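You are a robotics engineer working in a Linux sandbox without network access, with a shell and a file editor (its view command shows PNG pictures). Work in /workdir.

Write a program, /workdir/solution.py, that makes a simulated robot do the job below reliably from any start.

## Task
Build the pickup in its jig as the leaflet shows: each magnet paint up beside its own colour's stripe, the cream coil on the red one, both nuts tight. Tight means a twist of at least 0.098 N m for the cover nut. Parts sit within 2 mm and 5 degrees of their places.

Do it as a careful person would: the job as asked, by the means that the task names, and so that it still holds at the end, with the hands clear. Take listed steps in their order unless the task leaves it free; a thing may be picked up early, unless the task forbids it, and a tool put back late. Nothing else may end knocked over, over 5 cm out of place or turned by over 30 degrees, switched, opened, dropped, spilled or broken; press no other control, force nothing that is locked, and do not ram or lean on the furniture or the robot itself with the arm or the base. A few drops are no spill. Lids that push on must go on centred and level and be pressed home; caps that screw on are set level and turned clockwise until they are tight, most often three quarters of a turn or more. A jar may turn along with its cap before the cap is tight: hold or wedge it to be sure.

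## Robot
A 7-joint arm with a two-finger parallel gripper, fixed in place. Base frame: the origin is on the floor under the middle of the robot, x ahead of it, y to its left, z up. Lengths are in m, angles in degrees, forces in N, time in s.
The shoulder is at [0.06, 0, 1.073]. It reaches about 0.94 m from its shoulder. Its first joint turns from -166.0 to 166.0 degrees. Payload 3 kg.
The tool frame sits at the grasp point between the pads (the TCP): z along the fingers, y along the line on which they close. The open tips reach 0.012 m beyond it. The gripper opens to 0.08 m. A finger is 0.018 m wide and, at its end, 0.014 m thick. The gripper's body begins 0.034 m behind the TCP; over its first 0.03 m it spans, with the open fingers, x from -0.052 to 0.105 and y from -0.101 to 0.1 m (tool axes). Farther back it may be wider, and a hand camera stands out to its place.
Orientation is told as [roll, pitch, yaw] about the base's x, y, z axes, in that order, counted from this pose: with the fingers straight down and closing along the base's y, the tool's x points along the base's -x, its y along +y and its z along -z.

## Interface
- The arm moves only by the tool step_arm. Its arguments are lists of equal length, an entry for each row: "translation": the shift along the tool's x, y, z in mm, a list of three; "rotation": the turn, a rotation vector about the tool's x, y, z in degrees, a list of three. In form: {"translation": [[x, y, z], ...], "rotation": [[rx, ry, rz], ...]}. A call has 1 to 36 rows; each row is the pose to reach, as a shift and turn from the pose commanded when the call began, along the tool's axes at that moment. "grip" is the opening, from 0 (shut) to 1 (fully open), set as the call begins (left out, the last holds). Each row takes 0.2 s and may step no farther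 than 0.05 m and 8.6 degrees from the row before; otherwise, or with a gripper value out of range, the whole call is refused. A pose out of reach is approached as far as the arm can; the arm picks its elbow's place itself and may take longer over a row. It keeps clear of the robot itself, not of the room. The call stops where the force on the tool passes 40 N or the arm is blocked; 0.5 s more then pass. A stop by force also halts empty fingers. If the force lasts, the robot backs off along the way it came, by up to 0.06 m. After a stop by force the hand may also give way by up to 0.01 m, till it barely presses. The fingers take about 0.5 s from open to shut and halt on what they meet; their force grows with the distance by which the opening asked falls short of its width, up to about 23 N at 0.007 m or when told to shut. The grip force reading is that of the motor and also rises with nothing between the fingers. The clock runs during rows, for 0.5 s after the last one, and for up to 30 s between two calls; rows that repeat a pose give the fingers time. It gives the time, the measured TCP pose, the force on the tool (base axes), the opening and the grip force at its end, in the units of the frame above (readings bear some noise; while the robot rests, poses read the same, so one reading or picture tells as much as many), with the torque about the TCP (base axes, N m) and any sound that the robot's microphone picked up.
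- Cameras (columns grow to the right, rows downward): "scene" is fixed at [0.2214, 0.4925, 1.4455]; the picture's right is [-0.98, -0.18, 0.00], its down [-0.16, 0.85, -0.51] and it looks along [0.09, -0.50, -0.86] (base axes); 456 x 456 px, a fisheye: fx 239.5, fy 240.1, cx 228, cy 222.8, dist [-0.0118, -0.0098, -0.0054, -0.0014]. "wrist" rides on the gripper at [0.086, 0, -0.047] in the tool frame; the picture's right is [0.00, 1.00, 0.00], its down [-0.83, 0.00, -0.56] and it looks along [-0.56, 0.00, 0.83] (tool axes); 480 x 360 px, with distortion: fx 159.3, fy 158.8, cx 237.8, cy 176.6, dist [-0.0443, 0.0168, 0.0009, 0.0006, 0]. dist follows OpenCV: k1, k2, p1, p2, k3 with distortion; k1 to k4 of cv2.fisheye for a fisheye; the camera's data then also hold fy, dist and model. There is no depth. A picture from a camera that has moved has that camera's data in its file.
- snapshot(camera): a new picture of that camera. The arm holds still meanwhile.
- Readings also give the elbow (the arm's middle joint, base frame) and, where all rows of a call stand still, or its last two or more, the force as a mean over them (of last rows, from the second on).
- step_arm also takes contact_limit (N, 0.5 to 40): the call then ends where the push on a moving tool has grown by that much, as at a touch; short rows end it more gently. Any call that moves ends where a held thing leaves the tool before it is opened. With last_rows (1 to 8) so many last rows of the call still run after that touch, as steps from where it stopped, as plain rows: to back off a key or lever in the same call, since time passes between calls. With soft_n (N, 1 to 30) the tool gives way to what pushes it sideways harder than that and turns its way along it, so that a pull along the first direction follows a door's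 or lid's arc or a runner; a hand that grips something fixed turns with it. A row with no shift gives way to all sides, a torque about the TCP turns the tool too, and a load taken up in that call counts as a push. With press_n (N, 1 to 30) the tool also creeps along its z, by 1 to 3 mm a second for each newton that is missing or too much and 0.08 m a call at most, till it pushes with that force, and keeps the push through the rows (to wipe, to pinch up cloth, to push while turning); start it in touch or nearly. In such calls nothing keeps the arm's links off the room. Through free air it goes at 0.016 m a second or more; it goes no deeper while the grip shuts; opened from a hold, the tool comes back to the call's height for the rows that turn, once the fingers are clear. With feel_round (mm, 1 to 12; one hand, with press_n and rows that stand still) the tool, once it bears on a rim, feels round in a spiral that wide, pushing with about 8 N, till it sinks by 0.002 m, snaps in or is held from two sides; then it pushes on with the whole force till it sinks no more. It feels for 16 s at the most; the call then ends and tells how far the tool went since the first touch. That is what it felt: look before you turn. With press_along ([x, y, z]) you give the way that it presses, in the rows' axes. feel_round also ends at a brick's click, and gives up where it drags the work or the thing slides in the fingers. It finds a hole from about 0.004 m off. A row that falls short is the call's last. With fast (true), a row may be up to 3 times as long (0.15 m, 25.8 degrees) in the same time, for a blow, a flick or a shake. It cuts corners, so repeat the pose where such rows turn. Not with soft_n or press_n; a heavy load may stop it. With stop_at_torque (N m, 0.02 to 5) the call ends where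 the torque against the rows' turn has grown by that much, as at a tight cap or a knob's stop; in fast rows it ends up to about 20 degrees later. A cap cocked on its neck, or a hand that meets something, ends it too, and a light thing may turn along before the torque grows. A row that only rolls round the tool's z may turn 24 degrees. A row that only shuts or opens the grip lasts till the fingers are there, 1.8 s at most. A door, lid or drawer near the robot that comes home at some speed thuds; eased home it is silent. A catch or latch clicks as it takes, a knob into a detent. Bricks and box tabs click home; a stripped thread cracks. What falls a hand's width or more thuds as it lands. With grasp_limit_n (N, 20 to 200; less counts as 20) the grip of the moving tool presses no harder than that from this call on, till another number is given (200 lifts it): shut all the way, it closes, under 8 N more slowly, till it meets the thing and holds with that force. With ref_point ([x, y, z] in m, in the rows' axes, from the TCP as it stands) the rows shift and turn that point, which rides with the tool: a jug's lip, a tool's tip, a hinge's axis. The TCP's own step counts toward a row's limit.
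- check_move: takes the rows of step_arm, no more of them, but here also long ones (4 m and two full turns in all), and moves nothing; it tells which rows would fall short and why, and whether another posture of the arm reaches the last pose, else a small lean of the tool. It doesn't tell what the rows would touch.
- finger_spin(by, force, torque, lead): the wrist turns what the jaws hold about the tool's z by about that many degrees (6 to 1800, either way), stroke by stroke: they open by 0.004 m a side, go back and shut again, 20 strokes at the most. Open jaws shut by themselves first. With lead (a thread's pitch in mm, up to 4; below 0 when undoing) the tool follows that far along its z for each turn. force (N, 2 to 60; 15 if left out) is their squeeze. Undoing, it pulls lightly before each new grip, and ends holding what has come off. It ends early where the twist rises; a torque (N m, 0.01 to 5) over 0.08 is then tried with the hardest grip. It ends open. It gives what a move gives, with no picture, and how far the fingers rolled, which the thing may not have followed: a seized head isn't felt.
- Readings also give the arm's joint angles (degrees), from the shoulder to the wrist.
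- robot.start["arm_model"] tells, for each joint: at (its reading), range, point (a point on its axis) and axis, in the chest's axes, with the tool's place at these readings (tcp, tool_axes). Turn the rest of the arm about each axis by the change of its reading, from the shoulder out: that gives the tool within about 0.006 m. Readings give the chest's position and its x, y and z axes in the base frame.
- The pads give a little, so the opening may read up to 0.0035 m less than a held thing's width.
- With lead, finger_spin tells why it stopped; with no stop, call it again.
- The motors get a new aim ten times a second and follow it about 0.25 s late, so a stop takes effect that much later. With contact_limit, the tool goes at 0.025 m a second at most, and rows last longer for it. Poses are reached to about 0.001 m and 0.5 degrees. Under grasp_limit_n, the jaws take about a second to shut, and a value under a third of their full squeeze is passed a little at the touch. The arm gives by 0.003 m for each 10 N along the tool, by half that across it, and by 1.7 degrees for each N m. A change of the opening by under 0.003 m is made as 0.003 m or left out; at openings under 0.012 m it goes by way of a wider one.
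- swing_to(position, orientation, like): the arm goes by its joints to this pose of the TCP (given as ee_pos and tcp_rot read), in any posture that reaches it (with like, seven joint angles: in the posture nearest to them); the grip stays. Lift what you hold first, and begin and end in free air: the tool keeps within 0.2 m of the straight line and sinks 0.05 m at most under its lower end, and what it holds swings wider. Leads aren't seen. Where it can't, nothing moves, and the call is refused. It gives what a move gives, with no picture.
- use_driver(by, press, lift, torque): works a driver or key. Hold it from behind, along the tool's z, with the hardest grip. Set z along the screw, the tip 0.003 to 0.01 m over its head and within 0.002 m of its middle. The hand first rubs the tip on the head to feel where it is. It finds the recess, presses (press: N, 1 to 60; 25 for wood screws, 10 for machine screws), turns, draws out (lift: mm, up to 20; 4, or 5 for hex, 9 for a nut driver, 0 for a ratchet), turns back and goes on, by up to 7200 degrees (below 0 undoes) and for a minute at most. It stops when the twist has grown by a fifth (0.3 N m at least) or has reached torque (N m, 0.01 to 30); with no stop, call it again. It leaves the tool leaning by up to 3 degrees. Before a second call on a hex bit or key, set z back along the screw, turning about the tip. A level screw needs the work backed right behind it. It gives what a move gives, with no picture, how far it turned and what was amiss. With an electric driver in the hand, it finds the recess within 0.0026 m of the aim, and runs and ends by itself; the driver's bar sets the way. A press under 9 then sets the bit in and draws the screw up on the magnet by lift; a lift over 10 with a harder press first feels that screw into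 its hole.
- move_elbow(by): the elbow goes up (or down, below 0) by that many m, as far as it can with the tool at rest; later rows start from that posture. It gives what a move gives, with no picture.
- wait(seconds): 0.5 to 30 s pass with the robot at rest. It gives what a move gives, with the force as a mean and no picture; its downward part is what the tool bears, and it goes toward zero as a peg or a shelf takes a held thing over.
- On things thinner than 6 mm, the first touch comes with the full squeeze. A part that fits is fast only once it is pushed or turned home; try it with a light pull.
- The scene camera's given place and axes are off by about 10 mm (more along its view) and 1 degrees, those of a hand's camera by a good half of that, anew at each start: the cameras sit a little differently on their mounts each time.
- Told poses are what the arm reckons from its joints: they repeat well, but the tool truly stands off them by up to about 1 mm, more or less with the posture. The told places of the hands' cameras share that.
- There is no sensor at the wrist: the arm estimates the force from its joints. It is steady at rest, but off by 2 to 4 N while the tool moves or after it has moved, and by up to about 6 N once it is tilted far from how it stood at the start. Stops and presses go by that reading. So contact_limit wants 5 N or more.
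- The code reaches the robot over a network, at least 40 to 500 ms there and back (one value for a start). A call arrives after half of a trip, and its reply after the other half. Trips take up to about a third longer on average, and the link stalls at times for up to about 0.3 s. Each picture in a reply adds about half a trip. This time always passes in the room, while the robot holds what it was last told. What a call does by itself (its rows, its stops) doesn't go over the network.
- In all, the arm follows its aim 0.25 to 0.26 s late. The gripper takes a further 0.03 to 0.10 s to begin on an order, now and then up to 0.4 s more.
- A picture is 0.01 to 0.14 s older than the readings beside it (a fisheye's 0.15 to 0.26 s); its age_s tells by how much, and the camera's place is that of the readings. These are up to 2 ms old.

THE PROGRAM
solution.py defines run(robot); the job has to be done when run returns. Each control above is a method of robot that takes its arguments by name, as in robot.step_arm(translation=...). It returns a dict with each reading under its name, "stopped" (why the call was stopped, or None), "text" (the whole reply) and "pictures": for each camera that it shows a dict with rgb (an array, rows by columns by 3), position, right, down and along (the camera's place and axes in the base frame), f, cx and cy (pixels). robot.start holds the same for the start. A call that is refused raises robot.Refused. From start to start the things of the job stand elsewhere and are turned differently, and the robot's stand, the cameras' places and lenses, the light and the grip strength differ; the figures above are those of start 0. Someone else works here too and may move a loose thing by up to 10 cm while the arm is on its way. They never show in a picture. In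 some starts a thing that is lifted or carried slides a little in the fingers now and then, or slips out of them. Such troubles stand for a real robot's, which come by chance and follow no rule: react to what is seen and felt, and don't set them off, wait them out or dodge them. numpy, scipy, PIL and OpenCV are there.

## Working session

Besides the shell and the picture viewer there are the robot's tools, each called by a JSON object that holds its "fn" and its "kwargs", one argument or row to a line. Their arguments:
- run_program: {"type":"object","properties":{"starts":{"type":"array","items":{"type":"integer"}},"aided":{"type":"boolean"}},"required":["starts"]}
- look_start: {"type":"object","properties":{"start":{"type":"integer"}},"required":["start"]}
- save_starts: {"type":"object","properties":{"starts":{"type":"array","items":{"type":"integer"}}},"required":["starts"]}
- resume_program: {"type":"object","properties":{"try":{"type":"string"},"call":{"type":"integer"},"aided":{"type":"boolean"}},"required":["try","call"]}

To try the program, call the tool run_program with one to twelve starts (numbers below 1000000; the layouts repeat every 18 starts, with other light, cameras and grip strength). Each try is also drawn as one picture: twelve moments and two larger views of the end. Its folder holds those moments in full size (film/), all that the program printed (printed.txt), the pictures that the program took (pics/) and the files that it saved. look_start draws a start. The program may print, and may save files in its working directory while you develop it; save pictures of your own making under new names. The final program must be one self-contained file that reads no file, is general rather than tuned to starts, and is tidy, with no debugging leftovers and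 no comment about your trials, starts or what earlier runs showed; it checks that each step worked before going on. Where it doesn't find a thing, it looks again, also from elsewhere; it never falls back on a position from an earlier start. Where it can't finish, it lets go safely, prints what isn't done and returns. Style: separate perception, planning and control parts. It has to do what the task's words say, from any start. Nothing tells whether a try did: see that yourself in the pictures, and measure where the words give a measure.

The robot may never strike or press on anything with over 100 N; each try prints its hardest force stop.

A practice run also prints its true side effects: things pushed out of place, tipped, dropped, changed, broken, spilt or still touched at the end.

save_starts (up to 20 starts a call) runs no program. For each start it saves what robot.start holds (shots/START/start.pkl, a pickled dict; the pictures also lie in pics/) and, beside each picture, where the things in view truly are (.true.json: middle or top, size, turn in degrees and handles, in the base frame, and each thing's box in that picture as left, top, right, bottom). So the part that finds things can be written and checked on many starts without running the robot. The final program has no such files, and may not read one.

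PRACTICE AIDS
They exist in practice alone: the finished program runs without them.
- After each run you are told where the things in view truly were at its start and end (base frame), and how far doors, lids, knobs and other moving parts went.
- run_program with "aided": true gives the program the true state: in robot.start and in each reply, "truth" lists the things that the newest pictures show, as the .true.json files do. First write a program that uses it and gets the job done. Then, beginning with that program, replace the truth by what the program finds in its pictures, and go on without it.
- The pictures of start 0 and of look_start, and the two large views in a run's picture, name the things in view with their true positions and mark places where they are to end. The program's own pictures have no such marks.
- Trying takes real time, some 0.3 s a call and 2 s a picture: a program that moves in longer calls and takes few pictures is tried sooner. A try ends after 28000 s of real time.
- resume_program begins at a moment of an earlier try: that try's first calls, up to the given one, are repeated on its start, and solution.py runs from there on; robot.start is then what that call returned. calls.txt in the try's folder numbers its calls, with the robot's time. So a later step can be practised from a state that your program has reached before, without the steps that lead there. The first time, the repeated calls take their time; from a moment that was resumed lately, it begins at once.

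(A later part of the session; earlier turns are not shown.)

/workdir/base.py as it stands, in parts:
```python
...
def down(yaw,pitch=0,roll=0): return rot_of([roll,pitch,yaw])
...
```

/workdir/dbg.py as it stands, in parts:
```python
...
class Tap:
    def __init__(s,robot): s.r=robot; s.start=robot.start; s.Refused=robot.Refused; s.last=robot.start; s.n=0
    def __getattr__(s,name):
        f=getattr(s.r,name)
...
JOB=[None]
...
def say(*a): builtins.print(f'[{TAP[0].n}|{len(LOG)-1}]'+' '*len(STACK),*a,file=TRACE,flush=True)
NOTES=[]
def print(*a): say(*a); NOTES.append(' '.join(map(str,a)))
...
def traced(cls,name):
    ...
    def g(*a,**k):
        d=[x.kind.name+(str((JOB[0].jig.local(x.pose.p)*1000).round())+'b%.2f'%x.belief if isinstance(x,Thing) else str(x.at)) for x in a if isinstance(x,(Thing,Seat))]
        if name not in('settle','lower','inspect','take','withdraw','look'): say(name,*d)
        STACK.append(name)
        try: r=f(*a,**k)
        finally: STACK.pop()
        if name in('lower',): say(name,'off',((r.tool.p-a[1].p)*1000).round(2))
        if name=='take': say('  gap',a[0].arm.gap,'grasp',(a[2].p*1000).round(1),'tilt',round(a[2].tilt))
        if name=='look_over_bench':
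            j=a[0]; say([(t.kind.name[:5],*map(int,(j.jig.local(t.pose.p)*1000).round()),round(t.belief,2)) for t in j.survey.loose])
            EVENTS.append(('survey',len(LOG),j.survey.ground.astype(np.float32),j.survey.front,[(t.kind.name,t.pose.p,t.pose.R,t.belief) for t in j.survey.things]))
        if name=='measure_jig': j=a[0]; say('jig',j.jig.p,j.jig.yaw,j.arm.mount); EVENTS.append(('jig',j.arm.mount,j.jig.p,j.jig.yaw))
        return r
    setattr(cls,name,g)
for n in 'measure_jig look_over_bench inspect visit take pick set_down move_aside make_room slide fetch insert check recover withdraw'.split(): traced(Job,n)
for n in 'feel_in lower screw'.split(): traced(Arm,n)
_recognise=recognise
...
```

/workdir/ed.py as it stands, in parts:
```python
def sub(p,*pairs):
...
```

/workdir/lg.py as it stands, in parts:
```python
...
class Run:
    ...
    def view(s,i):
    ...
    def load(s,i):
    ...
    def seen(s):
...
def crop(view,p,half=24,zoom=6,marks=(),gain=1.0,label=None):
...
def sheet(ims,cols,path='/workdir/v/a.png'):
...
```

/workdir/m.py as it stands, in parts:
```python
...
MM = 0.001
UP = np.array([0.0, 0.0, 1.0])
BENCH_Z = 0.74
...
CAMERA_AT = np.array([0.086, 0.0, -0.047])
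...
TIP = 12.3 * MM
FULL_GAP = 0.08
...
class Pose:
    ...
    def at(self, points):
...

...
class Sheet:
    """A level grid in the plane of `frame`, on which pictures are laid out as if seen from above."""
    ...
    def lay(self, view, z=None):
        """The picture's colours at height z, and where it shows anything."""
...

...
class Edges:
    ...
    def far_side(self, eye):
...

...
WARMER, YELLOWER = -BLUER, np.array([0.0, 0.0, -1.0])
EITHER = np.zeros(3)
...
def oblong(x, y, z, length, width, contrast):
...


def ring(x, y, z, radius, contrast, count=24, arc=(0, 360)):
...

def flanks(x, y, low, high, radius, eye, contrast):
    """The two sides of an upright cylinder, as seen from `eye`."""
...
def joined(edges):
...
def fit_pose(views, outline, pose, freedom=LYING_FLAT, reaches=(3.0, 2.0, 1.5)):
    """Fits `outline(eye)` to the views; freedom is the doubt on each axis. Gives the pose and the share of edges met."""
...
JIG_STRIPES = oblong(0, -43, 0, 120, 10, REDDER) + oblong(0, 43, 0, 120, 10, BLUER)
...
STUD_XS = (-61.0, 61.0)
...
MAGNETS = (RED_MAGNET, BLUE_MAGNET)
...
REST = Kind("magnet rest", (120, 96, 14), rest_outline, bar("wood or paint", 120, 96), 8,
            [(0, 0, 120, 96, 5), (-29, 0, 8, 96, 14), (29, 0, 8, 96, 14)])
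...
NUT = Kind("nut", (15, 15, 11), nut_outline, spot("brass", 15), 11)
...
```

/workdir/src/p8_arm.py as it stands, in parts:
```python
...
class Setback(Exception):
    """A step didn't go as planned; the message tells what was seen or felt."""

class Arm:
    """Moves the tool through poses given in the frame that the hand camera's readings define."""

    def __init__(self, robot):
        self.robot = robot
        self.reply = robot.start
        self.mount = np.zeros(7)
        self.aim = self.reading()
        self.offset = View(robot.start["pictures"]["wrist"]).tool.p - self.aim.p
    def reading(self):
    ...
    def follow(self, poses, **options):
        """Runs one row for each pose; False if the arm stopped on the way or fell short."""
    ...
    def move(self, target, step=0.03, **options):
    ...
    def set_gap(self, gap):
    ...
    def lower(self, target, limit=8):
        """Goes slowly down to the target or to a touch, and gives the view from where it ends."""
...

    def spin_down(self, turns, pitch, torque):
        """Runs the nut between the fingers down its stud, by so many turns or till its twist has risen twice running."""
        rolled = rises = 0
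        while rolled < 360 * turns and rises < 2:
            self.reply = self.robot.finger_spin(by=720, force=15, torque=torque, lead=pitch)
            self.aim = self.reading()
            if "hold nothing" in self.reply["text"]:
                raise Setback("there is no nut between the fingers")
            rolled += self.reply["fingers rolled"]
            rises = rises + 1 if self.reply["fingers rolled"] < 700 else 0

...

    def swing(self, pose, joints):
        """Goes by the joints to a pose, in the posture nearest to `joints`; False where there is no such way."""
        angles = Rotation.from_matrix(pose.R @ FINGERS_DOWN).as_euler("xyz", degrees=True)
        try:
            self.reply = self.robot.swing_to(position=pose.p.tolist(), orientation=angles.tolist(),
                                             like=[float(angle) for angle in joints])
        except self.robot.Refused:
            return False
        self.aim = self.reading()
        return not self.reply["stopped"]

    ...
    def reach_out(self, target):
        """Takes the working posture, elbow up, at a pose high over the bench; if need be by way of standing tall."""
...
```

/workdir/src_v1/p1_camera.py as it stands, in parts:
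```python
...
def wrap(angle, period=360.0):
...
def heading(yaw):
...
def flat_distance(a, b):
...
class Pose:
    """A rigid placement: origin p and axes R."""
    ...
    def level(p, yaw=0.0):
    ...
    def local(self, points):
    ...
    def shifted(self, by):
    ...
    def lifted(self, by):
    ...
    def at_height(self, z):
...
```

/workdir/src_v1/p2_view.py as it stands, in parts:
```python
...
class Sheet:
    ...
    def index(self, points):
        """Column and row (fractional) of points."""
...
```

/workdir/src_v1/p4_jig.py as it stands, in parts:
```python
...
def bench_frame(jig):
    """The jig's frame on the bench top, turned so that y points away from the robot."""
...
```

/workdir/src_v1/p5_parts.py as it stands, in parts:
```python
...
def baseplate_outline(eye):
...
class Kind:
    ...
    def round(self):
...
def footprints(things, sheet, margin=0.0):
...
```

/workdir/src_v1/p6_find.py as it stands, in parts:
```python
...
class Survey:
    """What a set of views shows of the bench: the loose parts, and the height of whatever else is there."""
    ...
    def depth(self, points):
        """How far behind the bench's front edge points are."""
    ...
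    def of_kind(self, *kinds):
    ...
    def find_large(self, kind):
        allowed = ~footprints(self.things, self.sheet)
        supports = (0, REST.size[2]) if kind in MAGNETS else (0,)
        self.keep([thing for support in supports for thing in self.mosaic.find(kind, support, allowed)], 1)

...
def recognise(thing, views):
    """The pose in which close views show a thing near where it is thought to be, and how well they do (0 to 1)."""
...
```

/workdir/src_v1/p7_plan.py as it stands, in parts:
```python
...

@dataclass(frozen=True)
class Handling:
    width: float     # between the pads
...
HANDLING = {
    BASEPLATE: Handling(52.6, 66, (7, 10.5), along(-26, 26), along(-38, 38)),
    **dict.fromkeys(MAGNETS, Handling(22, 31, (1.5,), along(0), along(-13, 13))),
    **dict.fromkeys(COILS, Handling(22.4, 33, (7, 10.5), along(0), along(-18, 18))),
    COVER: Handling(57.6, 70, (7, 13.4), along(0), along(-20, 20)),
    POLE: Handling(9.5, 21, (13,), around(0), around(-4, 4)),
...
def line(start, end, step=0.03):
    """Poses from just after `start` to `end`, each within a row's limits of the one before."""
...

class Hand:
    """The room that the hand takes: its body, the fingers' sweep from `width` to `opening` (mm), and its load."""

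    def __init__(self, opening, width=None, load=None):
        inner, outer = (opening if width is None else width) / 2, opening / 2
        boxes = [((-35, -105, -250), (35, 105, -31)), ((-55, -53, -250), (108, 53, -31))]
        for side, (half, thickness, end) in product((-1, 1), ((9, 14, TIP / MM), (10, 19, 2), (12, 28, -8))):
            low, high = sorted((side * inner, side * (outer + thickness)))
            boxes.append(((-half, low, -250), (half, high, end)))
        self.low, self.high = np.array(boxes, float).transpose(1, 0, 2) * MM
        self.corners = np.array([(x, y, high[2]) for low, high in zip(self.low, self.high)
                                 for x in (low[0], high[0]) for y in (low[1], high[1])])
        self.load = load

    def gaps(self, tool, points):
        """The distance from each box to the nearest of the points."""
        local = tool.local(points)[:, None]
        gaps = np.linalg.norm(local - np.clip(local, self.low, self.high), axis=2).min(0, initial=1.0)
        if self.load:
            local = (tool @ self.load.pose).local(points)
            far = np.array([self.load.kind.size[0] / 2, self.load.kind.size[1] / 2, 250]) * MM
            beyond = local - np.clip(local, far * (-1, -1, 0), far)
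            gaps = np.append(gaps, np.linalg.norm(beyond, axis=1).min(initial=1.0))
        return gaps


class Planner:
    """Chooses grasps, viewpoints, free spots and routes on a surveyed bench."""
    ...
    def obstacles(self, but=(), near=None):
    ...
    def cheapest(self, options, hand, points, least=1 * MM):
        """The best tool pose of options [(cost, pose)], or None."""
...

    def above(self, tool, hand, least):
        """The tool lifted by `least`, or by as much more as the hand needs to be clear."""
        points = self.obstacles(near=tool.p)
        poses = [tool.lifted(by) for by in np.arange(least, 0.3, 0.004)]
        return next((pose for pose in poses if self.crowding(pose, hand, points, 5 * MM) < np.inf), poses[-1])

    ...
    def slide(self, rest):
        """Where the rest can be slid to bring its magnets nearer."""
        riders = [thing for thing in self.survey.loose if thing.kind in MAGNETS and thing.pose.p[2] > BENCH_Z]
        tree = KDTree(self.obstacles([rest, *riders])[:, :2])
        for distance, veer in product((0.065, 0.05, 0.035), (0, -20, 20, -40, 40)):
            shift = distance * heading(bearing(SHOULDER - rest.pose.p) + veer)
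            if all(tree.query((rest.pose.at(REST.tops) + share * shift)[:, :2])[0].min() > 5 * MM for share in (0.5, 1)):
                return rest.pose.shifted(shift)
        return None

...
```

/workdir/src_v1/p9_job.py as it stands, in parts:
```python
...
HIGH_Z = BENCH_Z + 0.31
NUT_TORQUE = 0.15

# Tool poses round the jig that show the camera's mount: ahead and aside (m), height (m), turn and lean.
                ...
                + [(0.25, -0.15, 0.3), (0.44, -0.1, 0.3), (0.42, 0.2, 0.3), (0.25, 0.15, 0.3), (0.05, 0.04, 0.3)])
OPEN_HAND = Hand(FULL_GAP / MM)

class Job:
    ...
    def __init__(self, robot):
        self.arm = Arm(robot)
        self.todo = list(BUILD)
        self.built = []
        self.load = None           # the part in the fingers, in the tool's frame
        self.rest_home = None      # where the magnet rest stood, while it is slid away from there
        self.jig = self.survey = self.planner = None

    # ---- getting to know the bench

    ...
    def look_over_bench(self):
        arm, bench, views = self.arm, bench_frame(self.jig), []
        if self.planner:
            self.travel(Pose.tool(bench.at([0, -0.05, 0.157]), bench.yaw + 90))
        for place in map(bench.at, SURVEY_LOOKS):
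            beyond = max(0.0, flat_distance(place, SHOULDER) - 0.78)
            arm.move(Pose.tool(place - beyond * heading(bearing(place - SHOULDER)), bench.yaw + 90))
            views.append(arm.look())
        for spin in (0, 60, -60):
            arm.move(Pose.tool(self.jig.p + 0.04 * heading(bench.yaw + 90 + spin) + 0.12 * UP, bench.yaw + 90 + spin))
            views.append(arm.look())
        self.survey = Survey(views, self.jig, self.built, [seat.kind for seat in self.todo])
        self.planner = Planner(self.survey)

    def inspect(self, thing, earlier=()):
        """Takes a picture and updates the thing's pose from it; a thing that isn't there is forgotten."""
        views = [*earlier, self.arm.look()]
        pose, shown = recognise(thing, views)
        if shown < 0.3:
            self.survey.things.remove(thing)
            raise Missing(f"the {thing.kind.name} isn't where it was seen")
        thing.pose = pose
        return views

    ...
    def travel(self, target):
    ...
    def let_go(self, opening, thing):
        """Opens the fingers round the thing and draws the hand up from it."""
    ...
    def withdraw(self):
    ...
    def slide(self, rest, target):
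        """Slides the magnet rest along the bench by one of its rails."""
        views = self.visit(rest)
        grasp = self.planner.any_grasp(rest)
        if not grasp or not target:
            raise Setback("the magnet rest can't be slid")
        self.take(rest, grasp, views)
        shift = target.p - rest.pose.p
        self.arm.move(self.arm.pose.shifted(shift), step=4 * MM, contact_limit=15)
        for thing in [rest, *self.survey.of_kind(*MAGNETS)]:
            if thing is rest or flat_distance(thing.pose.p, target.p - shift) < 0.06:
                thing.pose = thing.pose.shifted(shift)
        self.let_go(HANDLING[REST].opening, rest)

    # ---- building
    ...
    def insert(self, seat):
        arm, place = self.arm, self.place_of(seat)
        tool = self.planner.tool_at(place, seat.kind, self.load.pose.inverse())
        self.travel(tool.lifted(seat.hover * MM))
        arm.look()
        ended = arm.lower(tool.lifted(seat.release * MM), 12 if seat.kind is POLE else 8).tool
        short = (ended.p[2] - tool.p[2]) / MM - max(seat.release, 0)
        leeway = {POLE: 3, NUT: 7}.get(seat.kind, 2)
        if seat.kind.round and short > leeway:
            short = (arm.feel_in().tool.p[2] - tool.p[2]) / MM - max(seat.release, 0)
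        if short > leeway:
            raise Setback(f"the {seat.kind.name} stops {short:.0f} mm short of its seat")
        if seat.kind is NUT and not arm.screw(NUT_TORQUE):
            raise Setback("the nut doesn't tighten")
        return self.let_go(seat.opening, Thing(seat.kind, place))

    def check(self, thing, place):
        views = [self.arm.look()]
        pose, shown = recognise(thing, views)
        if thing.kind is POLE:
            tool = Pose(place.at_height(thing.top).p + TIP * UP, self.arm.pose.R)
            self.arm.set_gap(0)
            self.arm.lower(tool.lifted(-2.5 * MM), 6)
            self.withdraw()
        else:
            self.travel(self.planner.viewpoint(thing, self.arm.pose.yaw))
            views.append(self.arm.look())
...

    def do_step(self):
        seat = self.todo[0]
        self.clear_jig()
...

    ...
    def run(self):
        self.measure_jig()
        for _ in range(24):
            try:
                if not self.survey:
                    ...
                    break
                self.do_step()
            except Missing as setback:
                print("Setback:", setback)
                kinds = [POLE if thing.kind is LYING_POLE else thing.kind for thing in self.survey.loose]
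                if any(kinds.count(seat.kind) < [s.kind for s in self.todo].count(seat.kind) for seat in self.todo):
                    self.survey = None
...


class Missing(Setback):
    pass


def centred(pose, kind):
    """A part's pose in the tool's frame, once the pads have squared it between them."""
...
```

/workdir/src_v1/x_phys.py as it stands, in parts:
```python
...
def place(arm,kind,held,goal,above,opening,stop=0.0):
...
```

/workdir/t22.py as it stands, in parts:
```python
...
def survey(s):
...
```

```bash
cd /workdir && python - <<'EOF'
from ed import sub
s=open('src/p8_arm.py').read()
a=s.index('    def spin_down'); b=s.index('    def swing')
s=s[:a]+'''    def spin_down(self):
        """Runs the nut between the fingers down its stud, by more than all its turns or till it keeps resisting."""
        wrist, rolled, resisted = self.reply["joint angles"][6], 0, 0
        while rolled < 360 * NUT_TURNS and resisted < 2:
            self.reply = self.robot.finger_spin(by=720, force=15, torque=1.5 * NUT_TORQUE, lead=NUT_PITCH)
            self.aim = self.reading()
            if "hold nothing" in self.reply["text"]:
                raise Setback("there is no nut between the fingers")
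            rolled += self.reply["fingers rolled"]
            resisted = resisted + 1 if self.reply["fingers rolled"] < 700 else 0
        self.roll(wrist - self.reply["joint angles"][6])

    def roll(self, angle, **options):
        """Turns the tool about its own axis, clockwise as seen from behind."""
        angles = np.linspace(0, angle, int(abs(angle) / 8) + 2)[1:]
        return self.follow([self.pose @ Pose.level([0, 0, 0], by) for by in angles], **options)

    def wring(self, start, opening, **options):
        """One tightening stroke with the hardest grip; True if the torque ends it."""
        self.move(start)
        self.set_gap(0)
        self.roll(90, **options)
        stopped = self.reply["stopped"] or ""
        self.set_gap(opening)
        return "torque" in stopped

    def screw(self, seated, opening):
        """Screws a nut on till the pads slide round it; True if it then bears more than the torque asked."""
        start = self.pose.at_height(seated.p[2])
        self.spin_down()
        for _ in range(2):
            self.wring(start, opening)
        return any(self.wring(start, opening, stop_at_torque=1.15 * NUT_TORQUE) for _ in range(4))

'''+s[b:]
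s=s.replace('''class Arm:''','''class Missing(Setback):
    """A part isn't where it was last seen."""


class Arm:''')
open('src/p8_arm.py','w').write(s)
sub('p7_plan.py','''@dataclass(frozen=True)
class Handling:''','''NUT_TORQUE, NUT_PITCH, NUT_TURNS = 0.098, 0.7, 6.6


@dataclass(frozen=True)
class Handling:''',
'''    def above(self, tool, hand, least):''','''    def overlook(self, place, height, yaw):
        """A tool pose with the camera over a place and looking nearly straight down."""
        options = []
        for spin, higher in product(range(-180, 180, 30), (0, 0.04, 0.08)):
            tool = Pose.tool(np.zeros(3), yaw + spin, 25)
            options.append((abs(spin) / 60 + 25 * higher, tool.shifted(place + (height + higher) * UP - tool.at(CAMERA_AT))))
        return self.cheapest(options, Hand(FULL_GAP / MM), self.obstacles(near=place), least=10 * MM)

    def above(self, tool, hand, least):''')
sub('p6_find.py','''        allowed = ~footprints(self.things, self.sheet)
        supports''','''        allowed = ~footprints(self.things, self.sheet) & (self.depth(self.sheet.points) > 0)
        supports''')
sub('p9_job.py','''NUT_TORQUE = 0.15
''','',
'''OPEN_HAND =''','''# Camera places in the bench's frame from which the work in the jig is checked.
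WORK_LOOKS = [(0.07, -0.055, 0), (-0.06, -0.055, 0), (-0.06, 0.055, 0), (0.07, 0.055, 0)]
OPEN_HAND =''',
'''        self.jig = self.survey = self.planner = None
''','''        self.work_views = []       # of the jig, as it was before the part in hand came near
        self.jig = self.survey = self.planner = None
''',
'''            self.travel(Pose.tool(bench.at([0, -0.05, 0.157]), bench.yaw + 90))
''','''            self.travel(Pose.tool(bench.at([0, -0.05, 0.157]), bench.yaw + 90))
            arm.move(arm.pose.at_height(HIGH_Z))
            arm.reach_out(arm.pose)
            arm.move(arm.pose.at_height(BENCH_Z + 0.157))
''',
'''        for spin in (0, 60, -60):
            arm.move(Pose.tool(self.jig.p + 0.04 * heading(bench.yaw + 90 + spin) + 0.12 * UP, bench.yaw + 90 + spin))
            views.append(arm.look())
        self.survey = Survey(views, self.jig, self.built, [seat.kind for seat in self.todo])
        self.planner = Planner(self.survey)
''','''        self.survey = Survey(views + self.look_over_work(), self.jig, self.built, [seat.kind for seat in self.todo])
        self.planner = Planner(self.survey)

    def look_over_work(self):
        """Views of the jig from the same four places each time, so that they can be compared."""
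        bench, views = bench_frame(self.jig), []
        tool = Pose.tool(np.zeros(3), bench.yaw + 180, 25)
        looks = [tool.shifted(bench.at(place) + 0.175 * UP - tool.at(CAMERA_AT)) for place in WORK_LOOKS]
        self.arm.move(self.arm.pose.at_height(max(self.arm.pose.p[2], looks[0].p[2])))
        for look in looks:
            self.arm.move(look)
            views.append(self.arm.look())
        self.work_views = views
        return views

    def look_round(self, place):
        """Views from above, on all sides of a place."""
        views = []
        for way in range(0, 360, 60):
            if look := self.planner.overlook(place + 0.07 * heading(way), 0.19, self.planner.bench.yaw + 180):
                self.travel(look)
                views.append(self.arm.look())
        return views
''',
'''        if shown < 0.3:''','''        if shown < (0.35 if thing.kind.small else 0.45):''',
'''        shift = target.p - rest.pose.p
        self.arm.move(self.arm.pose.shifted(shift), step=4 * MM, contact_limit=15)
        for thing in [rest, *self.survey.of_kind(*MAGNETS)]:
            if thing is rest or flat_distance(thing.pose.p, target.p - shift) < 0.06:
                thing.pose = thing.pose.shifted(shift)
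        self.let_go(HANDLING[REST].opening, rest)
''','''        start, self.load = self.arm.pose, None
        end = start.shifted(target.p - rest.pose.p)
        self.arm.follow([start.lifted(2 * MM), *line(start.lifted(2 * MM), end.lifted(2 * MM), 4 * MM), end], contact_limit=20)
        shift = (self.arm.pose.p - start.p) * (1, 1, 0)
        for thing in [*riders(rest, self.survey.loose), rest]:
            thing.pose = thing.pose.shifted(shift)
        self.let_go(HANDLING[REST].opening, rest)
''',
'''        if seat.kind is NUT and not arm.screw(NUT_TORQUE):
            raise Setback("the nut doesn't tighten")
''','''        if seat.kind is NUT:
            self.load = None
            if not arm.screw(tool, seat.opening):
                raise Setback("the nut doesn't tighten")
''')
s=open('src/p9_job.py').read()
a=s.index('    def check'); b=s.index('    def do_step')
s=s[:a]+'''    def feel_top(self, thing):
        """Presses on a small part with the shut fingertips; tells how far its top stands over its proper height."""
        tool = Pose(thing.pose.at_height(thing.top).p + TIP * UP, self.arm.pose.R)
        self.arm.set_gap(0)
        ended = self.arm.lower(tool.lifted(-2.5 * MM), 6).tool
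        self.withdraw()
        return (ended.p[2] - tool.p[2]) / MM

    def check(self, thing, place):
        """Makes sure that a part that was just put in sits in its place."""
        if thing.kind.small:
            high = self.feel_top(thing)
            self.look_over_work()
            if not -1.2 < high < 2.5:
                raise Setback(f"the {thing.kind.name} is felt {high:.1f} mm over its place")
            return
        views = self.look_over_work()
        pose, shown = recognise(thing, views)
        thing.pose = Pose.level(pose.p, place.yaw + wrap(pose.yaw - place.yaw, 180))

'''+s[b:]
s=s.replace('''        else:
            self.load = None
            arm.set_gap(max(arm.gap + 6, 20))
            self.withdraw()
''','''        else:
            lost, self.load = self.load and arm.pose @ self.load.pose, None
            arm.set_gap(max(arm.gap + 6, 20))
            self.withdraw()
            if lost:
                self.look_round(lost.at_height(BENCH_Z).p)
''')
s=s.replace('''        for _ in range(24):
            try:''','''        setbacks = 0
        while setbacks < 4:
            try:''').replace('''                self.do_step()
''','''                self.do_step()
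                setbacks = 0
''').replace('''                print("Setback:", setback)
''','''                print("Setback:", setback)
                setbacks += 1
''').replace('''class Missing(Setback):
    pass


''','')
open('src/p9_job.py','w').write(s)
sub('p7_plan.py','''        riders = [thing for thing in self.survey.loose if thing.kind in MAGNETS and thing.pose.p[2] > BENCH_Z]
        tree = KDTree(self.obstacles([rest, *riders])[:, :2])''','''        tree = KDTree(self.obstacles([rest, *riders(rest, self.survey.loose)])[:, :2])''',
'''class Hand:''','''def riders(rest, things):
    """The magnets that lie on the rest."""
    return [thing for thing in things if thing.kind in MAGNETS and flat_distance(thing.pose.p, rest.pose.p) < 0.06]


class Hand:''')
sub('dbg.py',"fetch insert check recover withdraw","fetch insert check recover withdraw look_over_work look_round feel_top",
"('settle','lower','inspect','take','withdraw','look')","('lower','inspect','take','withdraw','look','look_over_work','feel_top','wring')",
"'feel_in lower screw'","'feel_in lower screw wring'",
"        if name=='take':","        if name in('feel_top','wring'): say(name,r)\n        if name=='take':",
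"                s.last=r\n","                if 'left the tool' in (r['stopped'] or ''): NOTES.append('SLIP %s step %d'%(JOB[0].load and JOB[0].load.kind.name,len(JOB[0].built))); say('SLIP at',(JOB[0].jig.local(r['ee_pos'])*1000).round(),'from',(JOB[0].jig.local(s.last['ee_pos'])*1000).round(),'dt %.1f'%(r['time_s']-s.last['time_s']),'rows',len(kw['translation']))\n                s.last=r\n")
EOF
sh bld.sh && python -c "import solution" && rm -f trace.txt
```

```text
(no output)
```

{"fn": "run_program", "kwargs": {
  "starts": [2,3,4,5,6,9],
  "aided": true
}}

```text
start 2: the program ran to its end; ended at 1481 s after 933 calls; force stops 0; side effects: none; picture: runs/025_start2/film.png
truly, at the start (base frame, m): baseplate middle [0.467, 0.143, 0.758], turned -57.0 degrees; red magnet middle [0.447, 0.437, 0.757], turned -38.0 degrees; cream coil middle [0.676, -0.031, 0.747], turned -66.0 degrees; blue magnet middle [0.48, 0.479, 0.757], turned -38.0 degrees; black coil middle [0.591, 0.067, 0.747], turned 93.0 degrees; pole piece middle [0.314, 0.457, 0.75], turned -130.0 degrees; pole piece middle [0.617, 0.319, 0.75], turned 151.0 degrees; pole piece middle [0.579, 0.397, 0.75], turned 39.0 degrees; pole piece middle [0.345, 0.207, 0.75], turned 108.0 degrees; pole piece middle [0.349, 0.447, 0.75], turned -108.0 degrees; pole piece middle [0.408, 0.226, 0.75], turned -31.0 degrees; pole piece middle [0.72, 0.278, 0.75], turned -44.0 degrees; pole piece middle [0.564, 0.239, 0.762], turned -143.0 degrees; pole piece middle [0.615, 0.18, 0.762], turned -169.0 degrees; pickup cover middle [0.736, 0.166, 0.748], turned -37.0 degrees; cover nut middle [0.722, 0.334, 0.745], turned -80.0 degrees
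truly, at the end (base frame, m): baseplate middle [0.565, 0.26, 0.77], turned -45.0 degrees; pickup cover middle [0.565, 0.26, 0.769], turned -45.0 degrees; cover nut middle [0.522, 0.303, 0.783], turned -14.0 degrees; cover nut middle [0.872, 0.218, 0.745], turned -83.0 degrees; burnt valve middle [0.799, -0.003, 0.786], turned -45.0 degrees; valve holder middle [0.799, -0.003, 0.75], turned -41.0 degrees; cage nut middle [0.875, -0.102, 0.905], turned -45.0 degrees; pickup leaflet middle [0.736, 0.512, 0.873], turned -44.0 degrees; rectifier valve middle [0.902, -0.129, 0.843], turned -45.0 degrees; amplifier leaflet middle [1.168, 0.058, 0.873], turned -45.0 degrees; amplifier chassis middle [0.969, -0.141, 0.826], turned -45.0 degrees; valve cage middle [0.942, -0.168, 0.864], turned -45.0 degrees; power valve middle [0.94, -0.167, 0.846], turned -45.0 degrees
['1x Setback: the red magnet stops 12 mm short of its seat', '1x SLIP pole piece step 11', '1x Setback: stopped in row 5: the held thing left the tool; the commanded', '4x Setback: the arm fell short of its aim', '1x CRASH']
END todo 1 calls 933 pics 354 t 1481.1

start 3: the program ran to its end; ended at 15 s after 9 calls; force stops 0; side effects: none; picture: runs/025_start3/film.png
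truly, at the start (base frame, m): baseplate middle [0.593, 0.153, 0.758], turned 21.0 degrees; red magnet middle [0.747, 0.446, 0.757], turned -103.0 degrees; cream coil middle [0.606, -0.092, 0.747], turned 38.0 degrees; blue magnet middle [0.8, 0.434, 0.757], turned -103.0 degrees; black coil middle [0.619, 0.032, 0.747], turned 122.0 degrees; pole piece middle [0.6, 0.518, 0.75], turned 31.0 degrees; pole piece middle [0.564, 0.249, 0.75], turned 94.0 degrees; pole piece middle [0.655, 0.23, 0.75], turned 152.0 degrees; pole piece middle [0.579, 0.325, 0.75], turned 46.0 degrees; pole piece middle [0.566, 0.485, 0.75], turned -107.0 degrees; pole piece middle [0.558, -0.019, 0.75], turned 164.0 degrees; pickup cover middle [0.753, -0.033, 0.748], turned 82.0 degrees; pole holder middle [0.648, 0.39, 0.748], turned -90.0 degrees
truly, at the end (base frame, m): baseplate middle [0.593, 0.153, 0.758], turned 21.0 degrees; red magnet middle [0.747, 0.446, 0.757], turned -103.0 degrees; cream coil middle [0.606, -0.092, 0.747], turned 38.0 degrees; blue magnet middle [0.8, 0.434, 0.757], turned -103.0 degrees; black coil middle [0.619, 0.032, 0.747], turned 122.0 degrees; pole piece middle [0.818, 0.225, 0.745], turned -90.0 degrees; pole piece middle [0.564, 0.249, 0.75], turned 94.0 degrees; pole piece middle [0.655, 0.23, 0.75], turned 152.0 degrees; pole piece middle [0.579, 0.325, 0.75], turned 46.0 degrees; pole piece middle [0.752, 0.176, 0.762], turned -132.0 degrees; pole piece middle [0.832, 0.199, 0.75], turned 48.0 degrees; pole piece middle [0.814, 0.041, 0.75], turned -131.0 degrees; pickup cover middle [0.753, -0.033, 0.748], turned 82.0 degrees; cover nut middle [0.868, 0.174, 0.745], turned -112.0 degrees; cover nut middle [0.894, 0.07, 0.745], turned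 125.0 degrees; pole holder middle [0.648, 0.39, 0.748], turned -90.0 degrees
['1x CRASH']
END todo 18 calls 9 pics 4 t 14.6

start 4: the program ran to its end; ended at 523 s after 376 calls; force stops 0; side effects: none; picture: runs/025_start4/film.png
truly, at the start (base frame, m): baseplate middle [0.28, 0.476, 0.758], turned 61.0 degrees; red magnet middle [0.296, 0.791, 0.757], turned -23.0 degrees; cream coil middle [0.387, 0.346, 0.747], turned -100.0 degrees; blue magnet middle [0.317, 0.841, 0.757], turned -23.0 degrees; black coil middle [0.495, 0.38, 0.747], turned -51.0 degrees; pole piece middle [0.43, 0.643, 0.75], turned 177.0 degrees; pole piece middle [0.404, 0.702, 0.75], turned 45.0 degrees; pole piece middle [0.368, 0.622, 0.762], turned -4.0 degrees; pole piece middle [0.074, 0.709, 0.75], turned 47.0 degrees; pole piece middle [0.374, 0.544, 0.762], turned 123.0 degrees; pole piece middle [0.409, 0.538, 0.762], turned 162.0 degrees; pole piece middle [0.378, 0.723, 0.75], turned 107.0 degrees; pole piece middle [0.022, 0.743, 0.75], turned -105.0 degrees; pole piece middle [0.268, 0.589, 0.75], turned 45.0 degrees; pickup cover middle [0.572, 0.451, 0.748], turned -64.0 degrees; cover nut middle [0.595, 0.574, 0.745], turned 33.0 degrees
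truly, at the end (base frame, m): baseplate middle [0.388, 0.579, 0.77], turned 135.0 degrees; red magnet middle [0.272, 0.484, 0.743], turned -45.0 degrees; cream coil middle [0.387, 0.346, 0.747], turned -100.0 degrees; blue magnet middle [0.317, 0.841, 0.757], turned -23.0 degrees; black coil middle [0.495, 0.38, 0.747], turned -51.0 degrees; pole piece middle [0.43, 0.643, 0.75], turned 177.0 degrees; pole piece middle [0.404, 0.702, 0.75], turned 45.0 degrees; pole piece middle [0.292, 0.696, 0.75], turned -42.0 degrees; pole piece middle [0.074, 0.709, 0.75], turned 47.0 degrees; pole piece middle [0.165, 0.559, 0.75], turned -149.0 degrees; pole piece middle [0.334, 0.398, 0.75], turned 78.0 degrees; pole piece middle [0.367, 0.451, 0.75], turned 119.0 degrees; pole piece middle [0.378, 0.723, 0.75], turned 107.0 degrees; pole piece middle [0.022, 0.743, 0.75], turned -105.0 degrees; pole piece middle [0.268, 0.589, 0.75], turned 45.0 degrees; pickup cover middle [0.572, 0.451, 0.748], turned -64.0 degrees
['2x Setback: the red magnet stops 12 mm short of its seat', "1x Setback: the red magnet isn't where it was seen", '1x Setback: the red magnet stops 11 mm short of its seat']
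END todo 17 calls 376 pics 156 t 522.7

start 5: the program ran to its end; ended at 439 s after 282 calls; force stops 0; side effects: none; picture: runs/025_start5/film.png
truly, at the start (base frame, m): baseplate middle [0.504, 0.247, 0.758], turned -96.0 degrees; red magnet middle [0.734, 0.499, 0.757], turned -91.0 degrees; cream coil middle [0.515, 0.011, 0.747], turned 144.0 degrees; blue magnet middle [0.788, 0.498, 0.757], turned -91.0 degrees; black coil middle [0.491, 0.119, 0.747], turned -177.0 degrees; pole piece middle [0.633, 0.236, 0.762], turned 139.0 degrees; pole piece middle [0.632, 0.613, 0.75], turned -81.0 degrees; pole piece middle [0.747, 0.315, 0.75], turned -144.0 degrees; pole piece middle [0.456, 0.492, 0.75], turned 73.0 degrees; pole piece middle [0.47, 0.576, 0.75], turned 99.0 degrees; pole piece middle [0.447, 0.44, 0.75], turned -151.0 degrees; pole piece middle [0.434, 0.207, 0.75], turned 161.0 degrees; pole piece middle [0.674, 0.502, 0.75], turned 57.0 degrees; pole piece middle [0.537, 0.155, 0.75], turned 134.0 degrees; pole piece middle [0.562, 0.37, 0.75], turned 102.0 degrees; pickup cover middle [0.668, 0.08, 0.748], turned -56.0 degrees
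truly, at the end (base frame, m): baseplate middle [0.633, 0.285, 0.77], turned -90.0 degrees; red magnet middle [0.734, 0.499, 0.757], turned -91.0 degrees; cream coil middle [0.515, 0.011, 0.747], turned 144.0 degrees; blue magnet middle [0.788, 0.498, 0.757], turned -91.0 degrees; black coil middle [0.491, 0.119, 0.747], turned -177.0 degrees; pole piece middle [0.738, 0.24, 0.75], turned 46.0 degrees; pole piece middle [0.632, 0.613, 0.75], turned -81.0 degrees; pole piece middle [0.747, 0.315, 0.75], turned -144.0 degrees; pole piece middle [0.456, 0.492, 0.75], turned 73.0 degrees; pole piece middle [0.47, 0.576, 0.75], turned 99.0 degrees; pole piece middle [0.447, 0.44, 0.75], turned -151.0 degrees; pole piece middle [0.434, 0.207, 0.75], turned 161.0 degrees; pole piece middle [0.674, 0.502, 0.75], turned 57.0 degrees; pole piece middle [0.537, 0.155, 0.75], turned 134.0 degrees; pole piece middle [0.562, 0.37, 0.75], turned 102.0 degrees; pickup cover middle [0.668, 0.08, 0.748], turned -56.0 degrees
['4x Setback: the arm fell short of its aim', '1x CRASH']
END todo 17 calls 282 pics 117 t 438.8

start 6: the program ran to its end; ended at 1659 s after 895 calls; force stops 0; side effects: none; picture: runs/025_start6/film.png
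truly, at the start (base frame, m): baseplate middle [0.356, 0.314, 0.758], turned -5.0 degrees; red magnet middle [0.379, 0.57, 0.757], turned -45.0 degrees; cream coil middle [0.629, 0.083, 0.747], turned 78.0 degrees; blue magnet middle [0.417, 0.608, 0.757], turned -45.0 degrees; black coil middle [0.49, 0.202, 0.747], turned -70.0 degrees; pole piece middle [0.244, 0.403, 0.75], turned 52.0 degrees; pole piece middle [0.315, 0.561, 0.75], turned -2.0 degrees; pickup cover middle [0.645, 0.262, 0.748], turned -58.0 degrees; pole holder middle [0.289, 0.486, 0.748], turned -45.0 degrees; magnet rest middle [0.398, 0.589, 0.747], turned -45.0 degrees
truly, at the end (base frame, m): pickup cover middle [0.494, 0.401, 0.769], turned -44.0 degrees; cover nut middle [0.45, 0.444, 0.783], turned -5.0 degrees; cover nut middle [0.537, 0.359, 0.783], turned -135.0 degrees; pickup leaflet middle [0.75, 0.584, 0.873], turned -49.0 degrees; magnet rest middle [0.398, 0.589, 0.747], turned -45.0 degrees; pole holder middle [0.289, 0.486, 0.748], turned -45.0 degrees; burnt valve middle [0.728, 0.138, 0.786], turned -45.0 degrees
['1x Setback: the red magnet stops 11 mm short of its seat', '1x Setback: the blue magnet stops 7 mm short of its seat', '1x Setback: the black coil stops 5 mm short of its seat']
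END todo 0 calls 895 pics 331 t 1659.3

start 9: the program ran to its end; ended at 612 s after 449 calls; force stops 0; side effects: none; picture: runs/025_start9/film.png
truly, at the start (base frame, m): baseplate middle [0.288, 0.398, 0.758], turned 167.0 degrees; red magnet middle [0.289, 0.754, 0.757], turned -44.0 degrees; cream coil middle [0.414, 0.336, 0.747], turned 79.0 degrees; blue magnet middle [0.326, 0.793, 0.757], turned -44.0 degrees; black coil middle [0.495, 0.405, 0.747], turned -45.0 degrees; pole piece middle [0.471, 0.613, 0.75], turned 130.0 degrees; pole piece middle [0.412, 0.535, 0.762], turned 29.0 degrees; pole piece middle [0.378, 0.521, 0.762], turned 88.0 degrees; pole piece middle [0.337, 0.602, 0.762], turned -105.0 degrees; pole piece middle [0.273, 0.583, 0.75], turned 24.0 degrees; pickup cover middle [0.538, 0.541, 0.748], turned -121.0 degrees; cover nut middle [0.69, 0.5, 0.745], turned 74.0 degrees; burnt valve middle [0.622, 0.315, 0.786], turned -45.0 degrees; cage nut middle [0.699, 0.216, 0.905], turned -45.0 degrees; valve holder middle [0.622, 0.315, 0.75], turned -41.0 degrees; rectifier valve middle [0.725, 0.19, 0.843], turned -45.0 degrees
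truly, at the end (base frame, m): baseplate middle [0.388, 0.578, 0.77], turned 135.0 degrees; red magnet middle [0.379, 0.569, 0.757], turned -44.0 degrees; cream coil middle [0.414, 0.336, 0.747], turned 79.0 degrees; blue magnet middle [0.397, 0.588, 0.757], turned 135.0 degrees; black coil middle [0.271, 0.463, 0.747], turned -45.0 degrees; pole piece middle [0.236, 0.709, 0.75], turned 122.0 degrees; pole piece middle [0.471, 0.613, 0.75], turned 130.0 degrees; pole piece middle [0.388, 0.43, 0.75], turned -16.0 degrees; pole piece middle [0.334, 0.483, 0.75], turned 44.0 degrees; pole piece middle [0.292, 0.525, 0.75], turned -150.0 degrees; pole piece middle [0.273, 0.583, 0.75], turned 24.0 degrees; pole piece middle [0.137, 0.561, 0.75], turned -46.0 degrees; pickup cover middle [0.538, 0.541, 0.748], turned -121.0 degrees; pole holder middle [0.182, 0.663, 0.748], turned -45.0 degrees; magnet rest middle [0.307, 0.774, 0.747], turned -44.0 degrees
['2x Setback: the black coil stops 6 mm short of its seat', '2x Setback: the black coil stops 5 mm short of its seat']
END todo 15 calls 449 pics 183 t 612.3
```

```bash
cd /workdir; grep -A14 "check baseplate" runs/025_start6/trace.txt | cut -c1-200 | head -30; grep -h -A2 "check baseplate" runs/025_start[2459]/trace.txt | grep seen | cut -c1-200; tail -22 runs/025_start3/trace.txt | cut -c1-250; grep -n "Setback" -B3 runs/025_start5/trace.txt | cut -c1-250 | head -30
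```

```text
[120|51] check baseplate[0. 0. 0.]b1.00
[129|55]    seen baseplate 4 shown 0.52 moved [0.6 0.2] 0.8 | true [-0.4 -1.5  0. ] -0.8 tilt 0
[129|55] fetch red magnet(0, -12.8, 2)
[129|55]  visit red magnet[-201.   38.    2.]b1.90
[131|56]      seen red magnet 1 shown 0.99 moved [-0.1 -0. ] -0.1 | true [ 0.1 -1.1  0. ] 0.1 tilt 0
[131|56]  pick red magnet[-201.   38.    2.]b1.90
[133|57]       seen red magnet 2 shown 0.94 moved [-0. -0.] 0.0 | true [ 0.1 -1.   0. ] 0.1 tilt 0
[136|58]    lower off [ 0.2   0.11 -0.49]
[138|59]     gap 21.3 grasp [ 0.   0.  13.8] tilt 0
[139|59] insert red magnet(0, -12.8, 2)
[141|60]    held red magnet [ 1.4  0.5 -0. ] tilt 0 vs 0 yaw 0
[142|60]     ! step_arm stopped in row 6: the force on the tool changed by as much as was aske F [0.5, 0.8, 4.1] gap 0.0213 []
[143|61]     held red magnet [ 1.8  0.7 -0.5] tilt 0 vs 0 yaw 0
[143|61]  lower off [ 0.72  0.45 12.  ]
[143|61] Setback: the red magnet stops 11 mm short of its seat
[112|49]    seen baseplate 4 shown 0.53 moved [0.6 0.9] 0.0 | true [-2.1 -1.5  0. ] -0.1 tilt 0
[146|61]    seen baseplate 4 shown 0.51 moved [1.2 1.3] 1.0 | true [ 0.7 -1.2  0. ] 179.1 tilt 0
[112|49]    seen baseplate 4 shown 0.51 moved [ 1.2 -0.1] 1.3 | true [-1.6 -1.5  0. ] -1.3 tilt 0
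[146|61]    seen baseplate 4 shown 0.46 moved [0.9 0.8] 1.8 | true [ 1.4 -2.3  0. ] 178.2 tilt 0
[0|-1] measure_jig
[9|3]    ! step_arm  F [0.8, 1.3, 1.7] gap 0.0799 ['out of reach, approached as far as the arm can: row 3 (row 3: the arm is stretched; short by 0.009 m and 3.0 degrees)']
Traceback (most recent call last):
  File "solution.py", line 1685, in run
    try: JOB[0].run()
         ~~~~~~~~~~^^
  File "solution.py", line 1578, in run
    self.measure_jig()
    ~~~~~~~~~~~~~~~~^^
  File "solution.py", line 1662, in g
    try: r=f(*a,**k)
           ~^^^^^^^^
  File "solution.py", line 1319, in measure_jig
    arm.move(Pose.tool(place, ahead + spin, lean))
    ~~~~~~~~^^^^^^^^^^^^^^^^^^^^^^^^^^^^^^^^^^^^^^
  File "solution.py", line 1174, in move
    self.go(line(self.pose, target, step), **options)
    ~~~~~~~^^^^^^^^^^^^^^^^^^^^^^^^^^^^^^^^^^^^^^^^^^
  File "solution.py", line 1171, in go
    raise Setback(self.reply["stopped"] or "the arm fell short of its aim")
<run_path>.Setback: the arm fell short of its aim
32-[114|50]  move_aside red magnet[-213.  101.    2.]b1.82
33-[114|50]   pick red magnet[-213.  101.    2.]b1.82
34-[115|50]       ! step_arm  F [0.4, -0.5, -1.4] gap 0.0797 ['out of reach, approached as far as the arm can: row 6 (row 6: the arm is stretched; short by 0.004 m and 3.0 degrees)']
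35:[115|50] Setback: the arm fell short of its aim
--
42-[168|72]  move_aside red magnet[-215.  101.    2.]b1.85
43-[168|72]   pick red magnet[-215.  101.    2.]b1.85
44-[169|72]       ! step_arm  F [0.6, -0.9, 1.0] gap 0.0797 ['out of reach, approached as far as the arm can: row 6 (row 6: the arm is stretched; short by 0.003 m and 3.0 degrees)']
45:[169|72] Setback: the arm fell short of its aim
--
52-[222|94]  move_aside red magnet[-213.  101.    2.]b1.86
53-[222|94]   pick red magnet[-213.  101.    2.]b1.86
54-[223|94]       ! step_arm  F [-0.1, 0.4, -0.8] gap 0.0797 ['out of reach, approached as far as the arm can: row 6 (row 6: the arm is stretched; short by 0.004 m and 4.0 degrees)']
55:[223|94] Setback: the arm fell short of its aim
--
62-[276|116]  move_aside red magnet[-213.  101.    2.]b1.84
63-[276|116]   pick red magnet[-213.  101.    2.]b1.84
64-[277|116]       ! step_arm  F [0.4, -0.2, -0.1] gap 0.0797 ['out of reach, approached as far as the arm can: row 6 (row 6: the arm is stretched; short by 0.003 m and 3.0 degrees)']
65:[277|116] Setback: the arm fell short of its aim
--
76-    self.go(line(self.pose, target, step), **options)
77-    ~~~~~~~^^^^^^^^^^^^^^^^^^^^^^^^^^^^^^^^^^^^^^^^^^
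78-  File "solution.py", line 1171, in go
79:    raise Setback(self.reply["stopped"] or "the arm fell short of its aim")
80:<run_path>.Setback: the arm fell short of its aim
```

```bash
cd /workdir && cat > t33.py <<'EOF'
from lg import *
r=Run(25,9)
e=[e for e in r.seen() if e['tag']=='check'][0]
ims=[]
for i in range(e['i']-3,e['i']+1):
    v=r.view(i); pose=r.jig
    pts=pose.at(baseplate_outline(pose.local(v.camera.p)).points)
    ims.append(crop(v,pose.p,85,3,marks=[(pts,(255,0,255))],label=i,gain=1.2))
sheet(ims,2)
EOF
python t33.py
```

```text
(no output)
```

View /workdir/v/a.png

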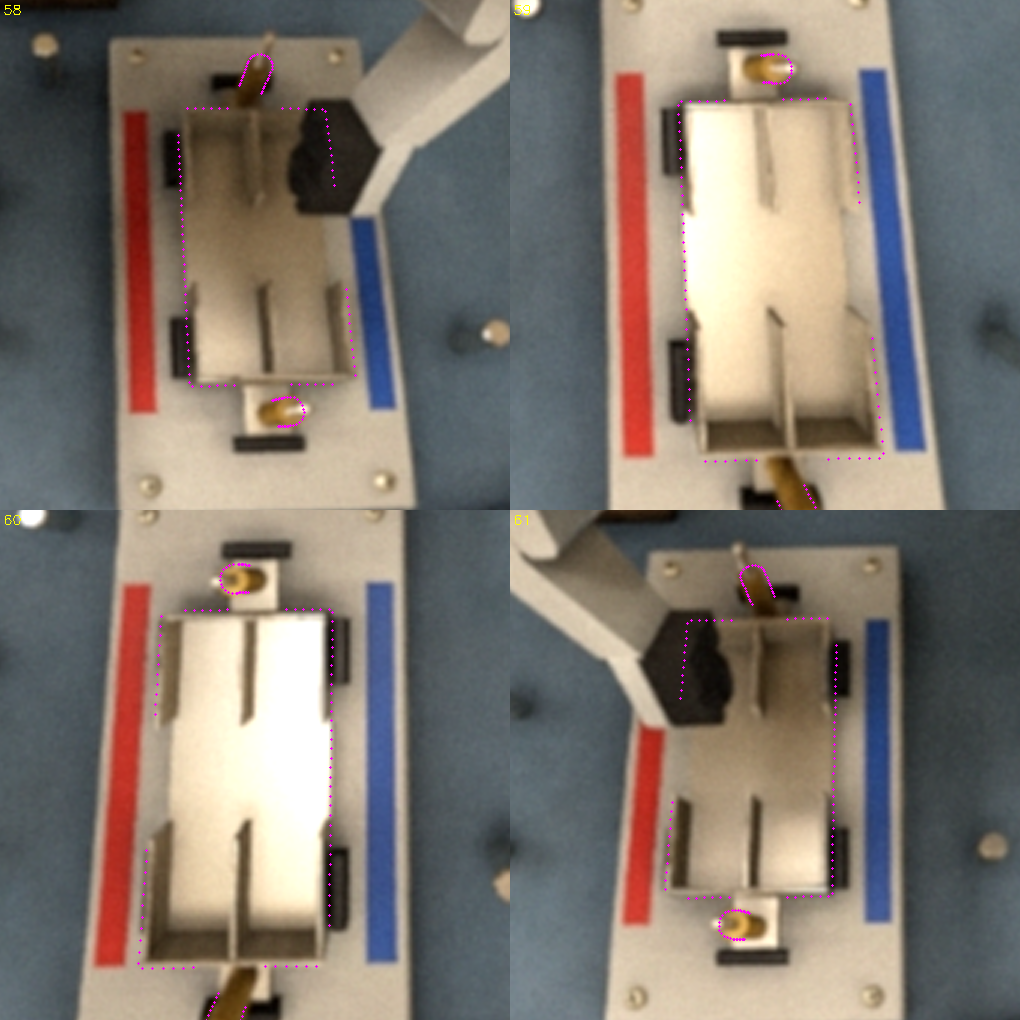

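```bash
cd /workdir && cat > t34.py <<'EOF'
from lg import *
for s in (2,4,5,6,9):
    r=Run(25,s)
    e=[e for e in r.seen() if e['tag']=='check'][0]
    vs=[r.view(i) for i in range(e['i']-3,e['i']+1)]
    print(s,r.mount[6]*1000)
    for v in vs:
        p,met=fit_pose([v],lambda eye:JIG_STRIPES,r.jig,(5,5,5,0,0,3)); print('   stripes',(r.jig.local(p.p)*1000).round(2),round(wrap(p.yaw-r.jig.yaw),2),round(met,2))
    p,met=fit_pose(vs,baseplate_outline,r.jig,(5,5,5,0,0,3)); print('  plate',(r.jig.local(p.p)*1000).round(2),round(wrap(p.yaw-r.jig.yaw),2),round(met,2))
    studs=lambda eye: joined([ring(x,0,23.1,4.4,YELLOWER).far_side(eye)+flanks(x,0,10,23.1,4.4,eye,YELLOWER) for x in STUD_XS])
    p,met=fit_pose(vs,studs,r.jig,(5,5,5,0,0,3)); print('  studs',(r.jig.local(p.p)*1000).round(2),round(wrap(p.yaw-r.jig.yaw),2),round(met,2))
r=Run(25,9);e=[e for e in r.seen() if e['tag']=='check'][0]
from m import Sheet
ims=[]
for i in (e['i']-2,e['i']-1):
  for z in (14,12):
    v=r.view(i); sh=Sheet(r.jig,0.075,0.036,0.15*MM); c,_=sh.lay(v,r.jig.p[2]+z*MM); c=np.clip(c,0,255).astype(np.uint8).copy()
    for q in sh.index(r.jig.at(oblong(0,0,0,100.6,52.6,EITHER).points)): cv2.circle(c,tuple(np.round(q).astype(int)),1,(255,0,255),-1)
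    ims.append(c)
sheet(ims,2)
EOF
python t34.py
```

```text
2 -0.5253830290479379
   stripes [-0.25  0.89  0.37] -0.09 1.0
   stripes [ 0.32  0.94 -0.25] 0.0 1.0
   stripes [0.25 0.44 0.63] 0.0 1.0
   stripes [-0.18  0.45  1.1 ] -0.03 1.0
  plate [-0.05  0.79 -1.46] -0.31 0.6
  studs [-0.07  0.56  1.05] -0.31 0.76
4 -0.1585355564812007
   stripes [-0.34  0.71 -0.3 ] 0.1 1.0
   stripes [ 0.02  0.61 -0.5 ] -0.04 1.0
   stripes [ 0.04  0.62 -0.84] 0.13 1.0
   stripes [-0.3   0.32  0.12] -0.03 1.0
  plate [-0.11  0.71  0.32] -0.02 0.51
  studs [-0.06  0.66  0.2 ] -0.12 0.74
5 0.4918359576116803
   stripes [-0.09  0.26  0.23] -0.12 1.0
   stripes [ 0.23  0.34 -0.47] -0.11 1.0
   stripes [ 0.13  0.11 -0.24] 0.11 1.0
   stripes [0.33 0.08 0.67] 0.02 1.0
  plate [ 0.1   0.58 -2.2 ] 0.43 0.67
  studs [0.11 0.12 0.37] 0.34 0.83
6 0.7026055500395607
   stripes [-0.27 -0.11  0.42] -0.1 1.0
   stripes [ 0.16 -0.02 -0.54] -0.09 1.0
   stripes [ 0.03 -0.16 -0.04] 0.11 1.0
   stripes [ 0.02 -0.27  1.07] 0.11 1.0
  plate [ 0.28  0.24 -2.14] 0.41 0.62
  studs [ 0.27 -0.06  0.5 ] 0.28 0.77
9 -0.11782957953772441
   stripes [-0.39  0.11 -0.31] 0.06 1.0
   stripes [-0.3  0.2 -1. ] 0.02 1.0
   stripes [ 0.63 -0.37 -1.23] 0.07 1.0
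   stripes [-0.4  -0.51 -0.22] 0.04 1.0
  plate [-0.01  0.39 -2.62] 0.48 0.57
  studs [ 0.07  0.01 -0.16] 0.56 0.75
```

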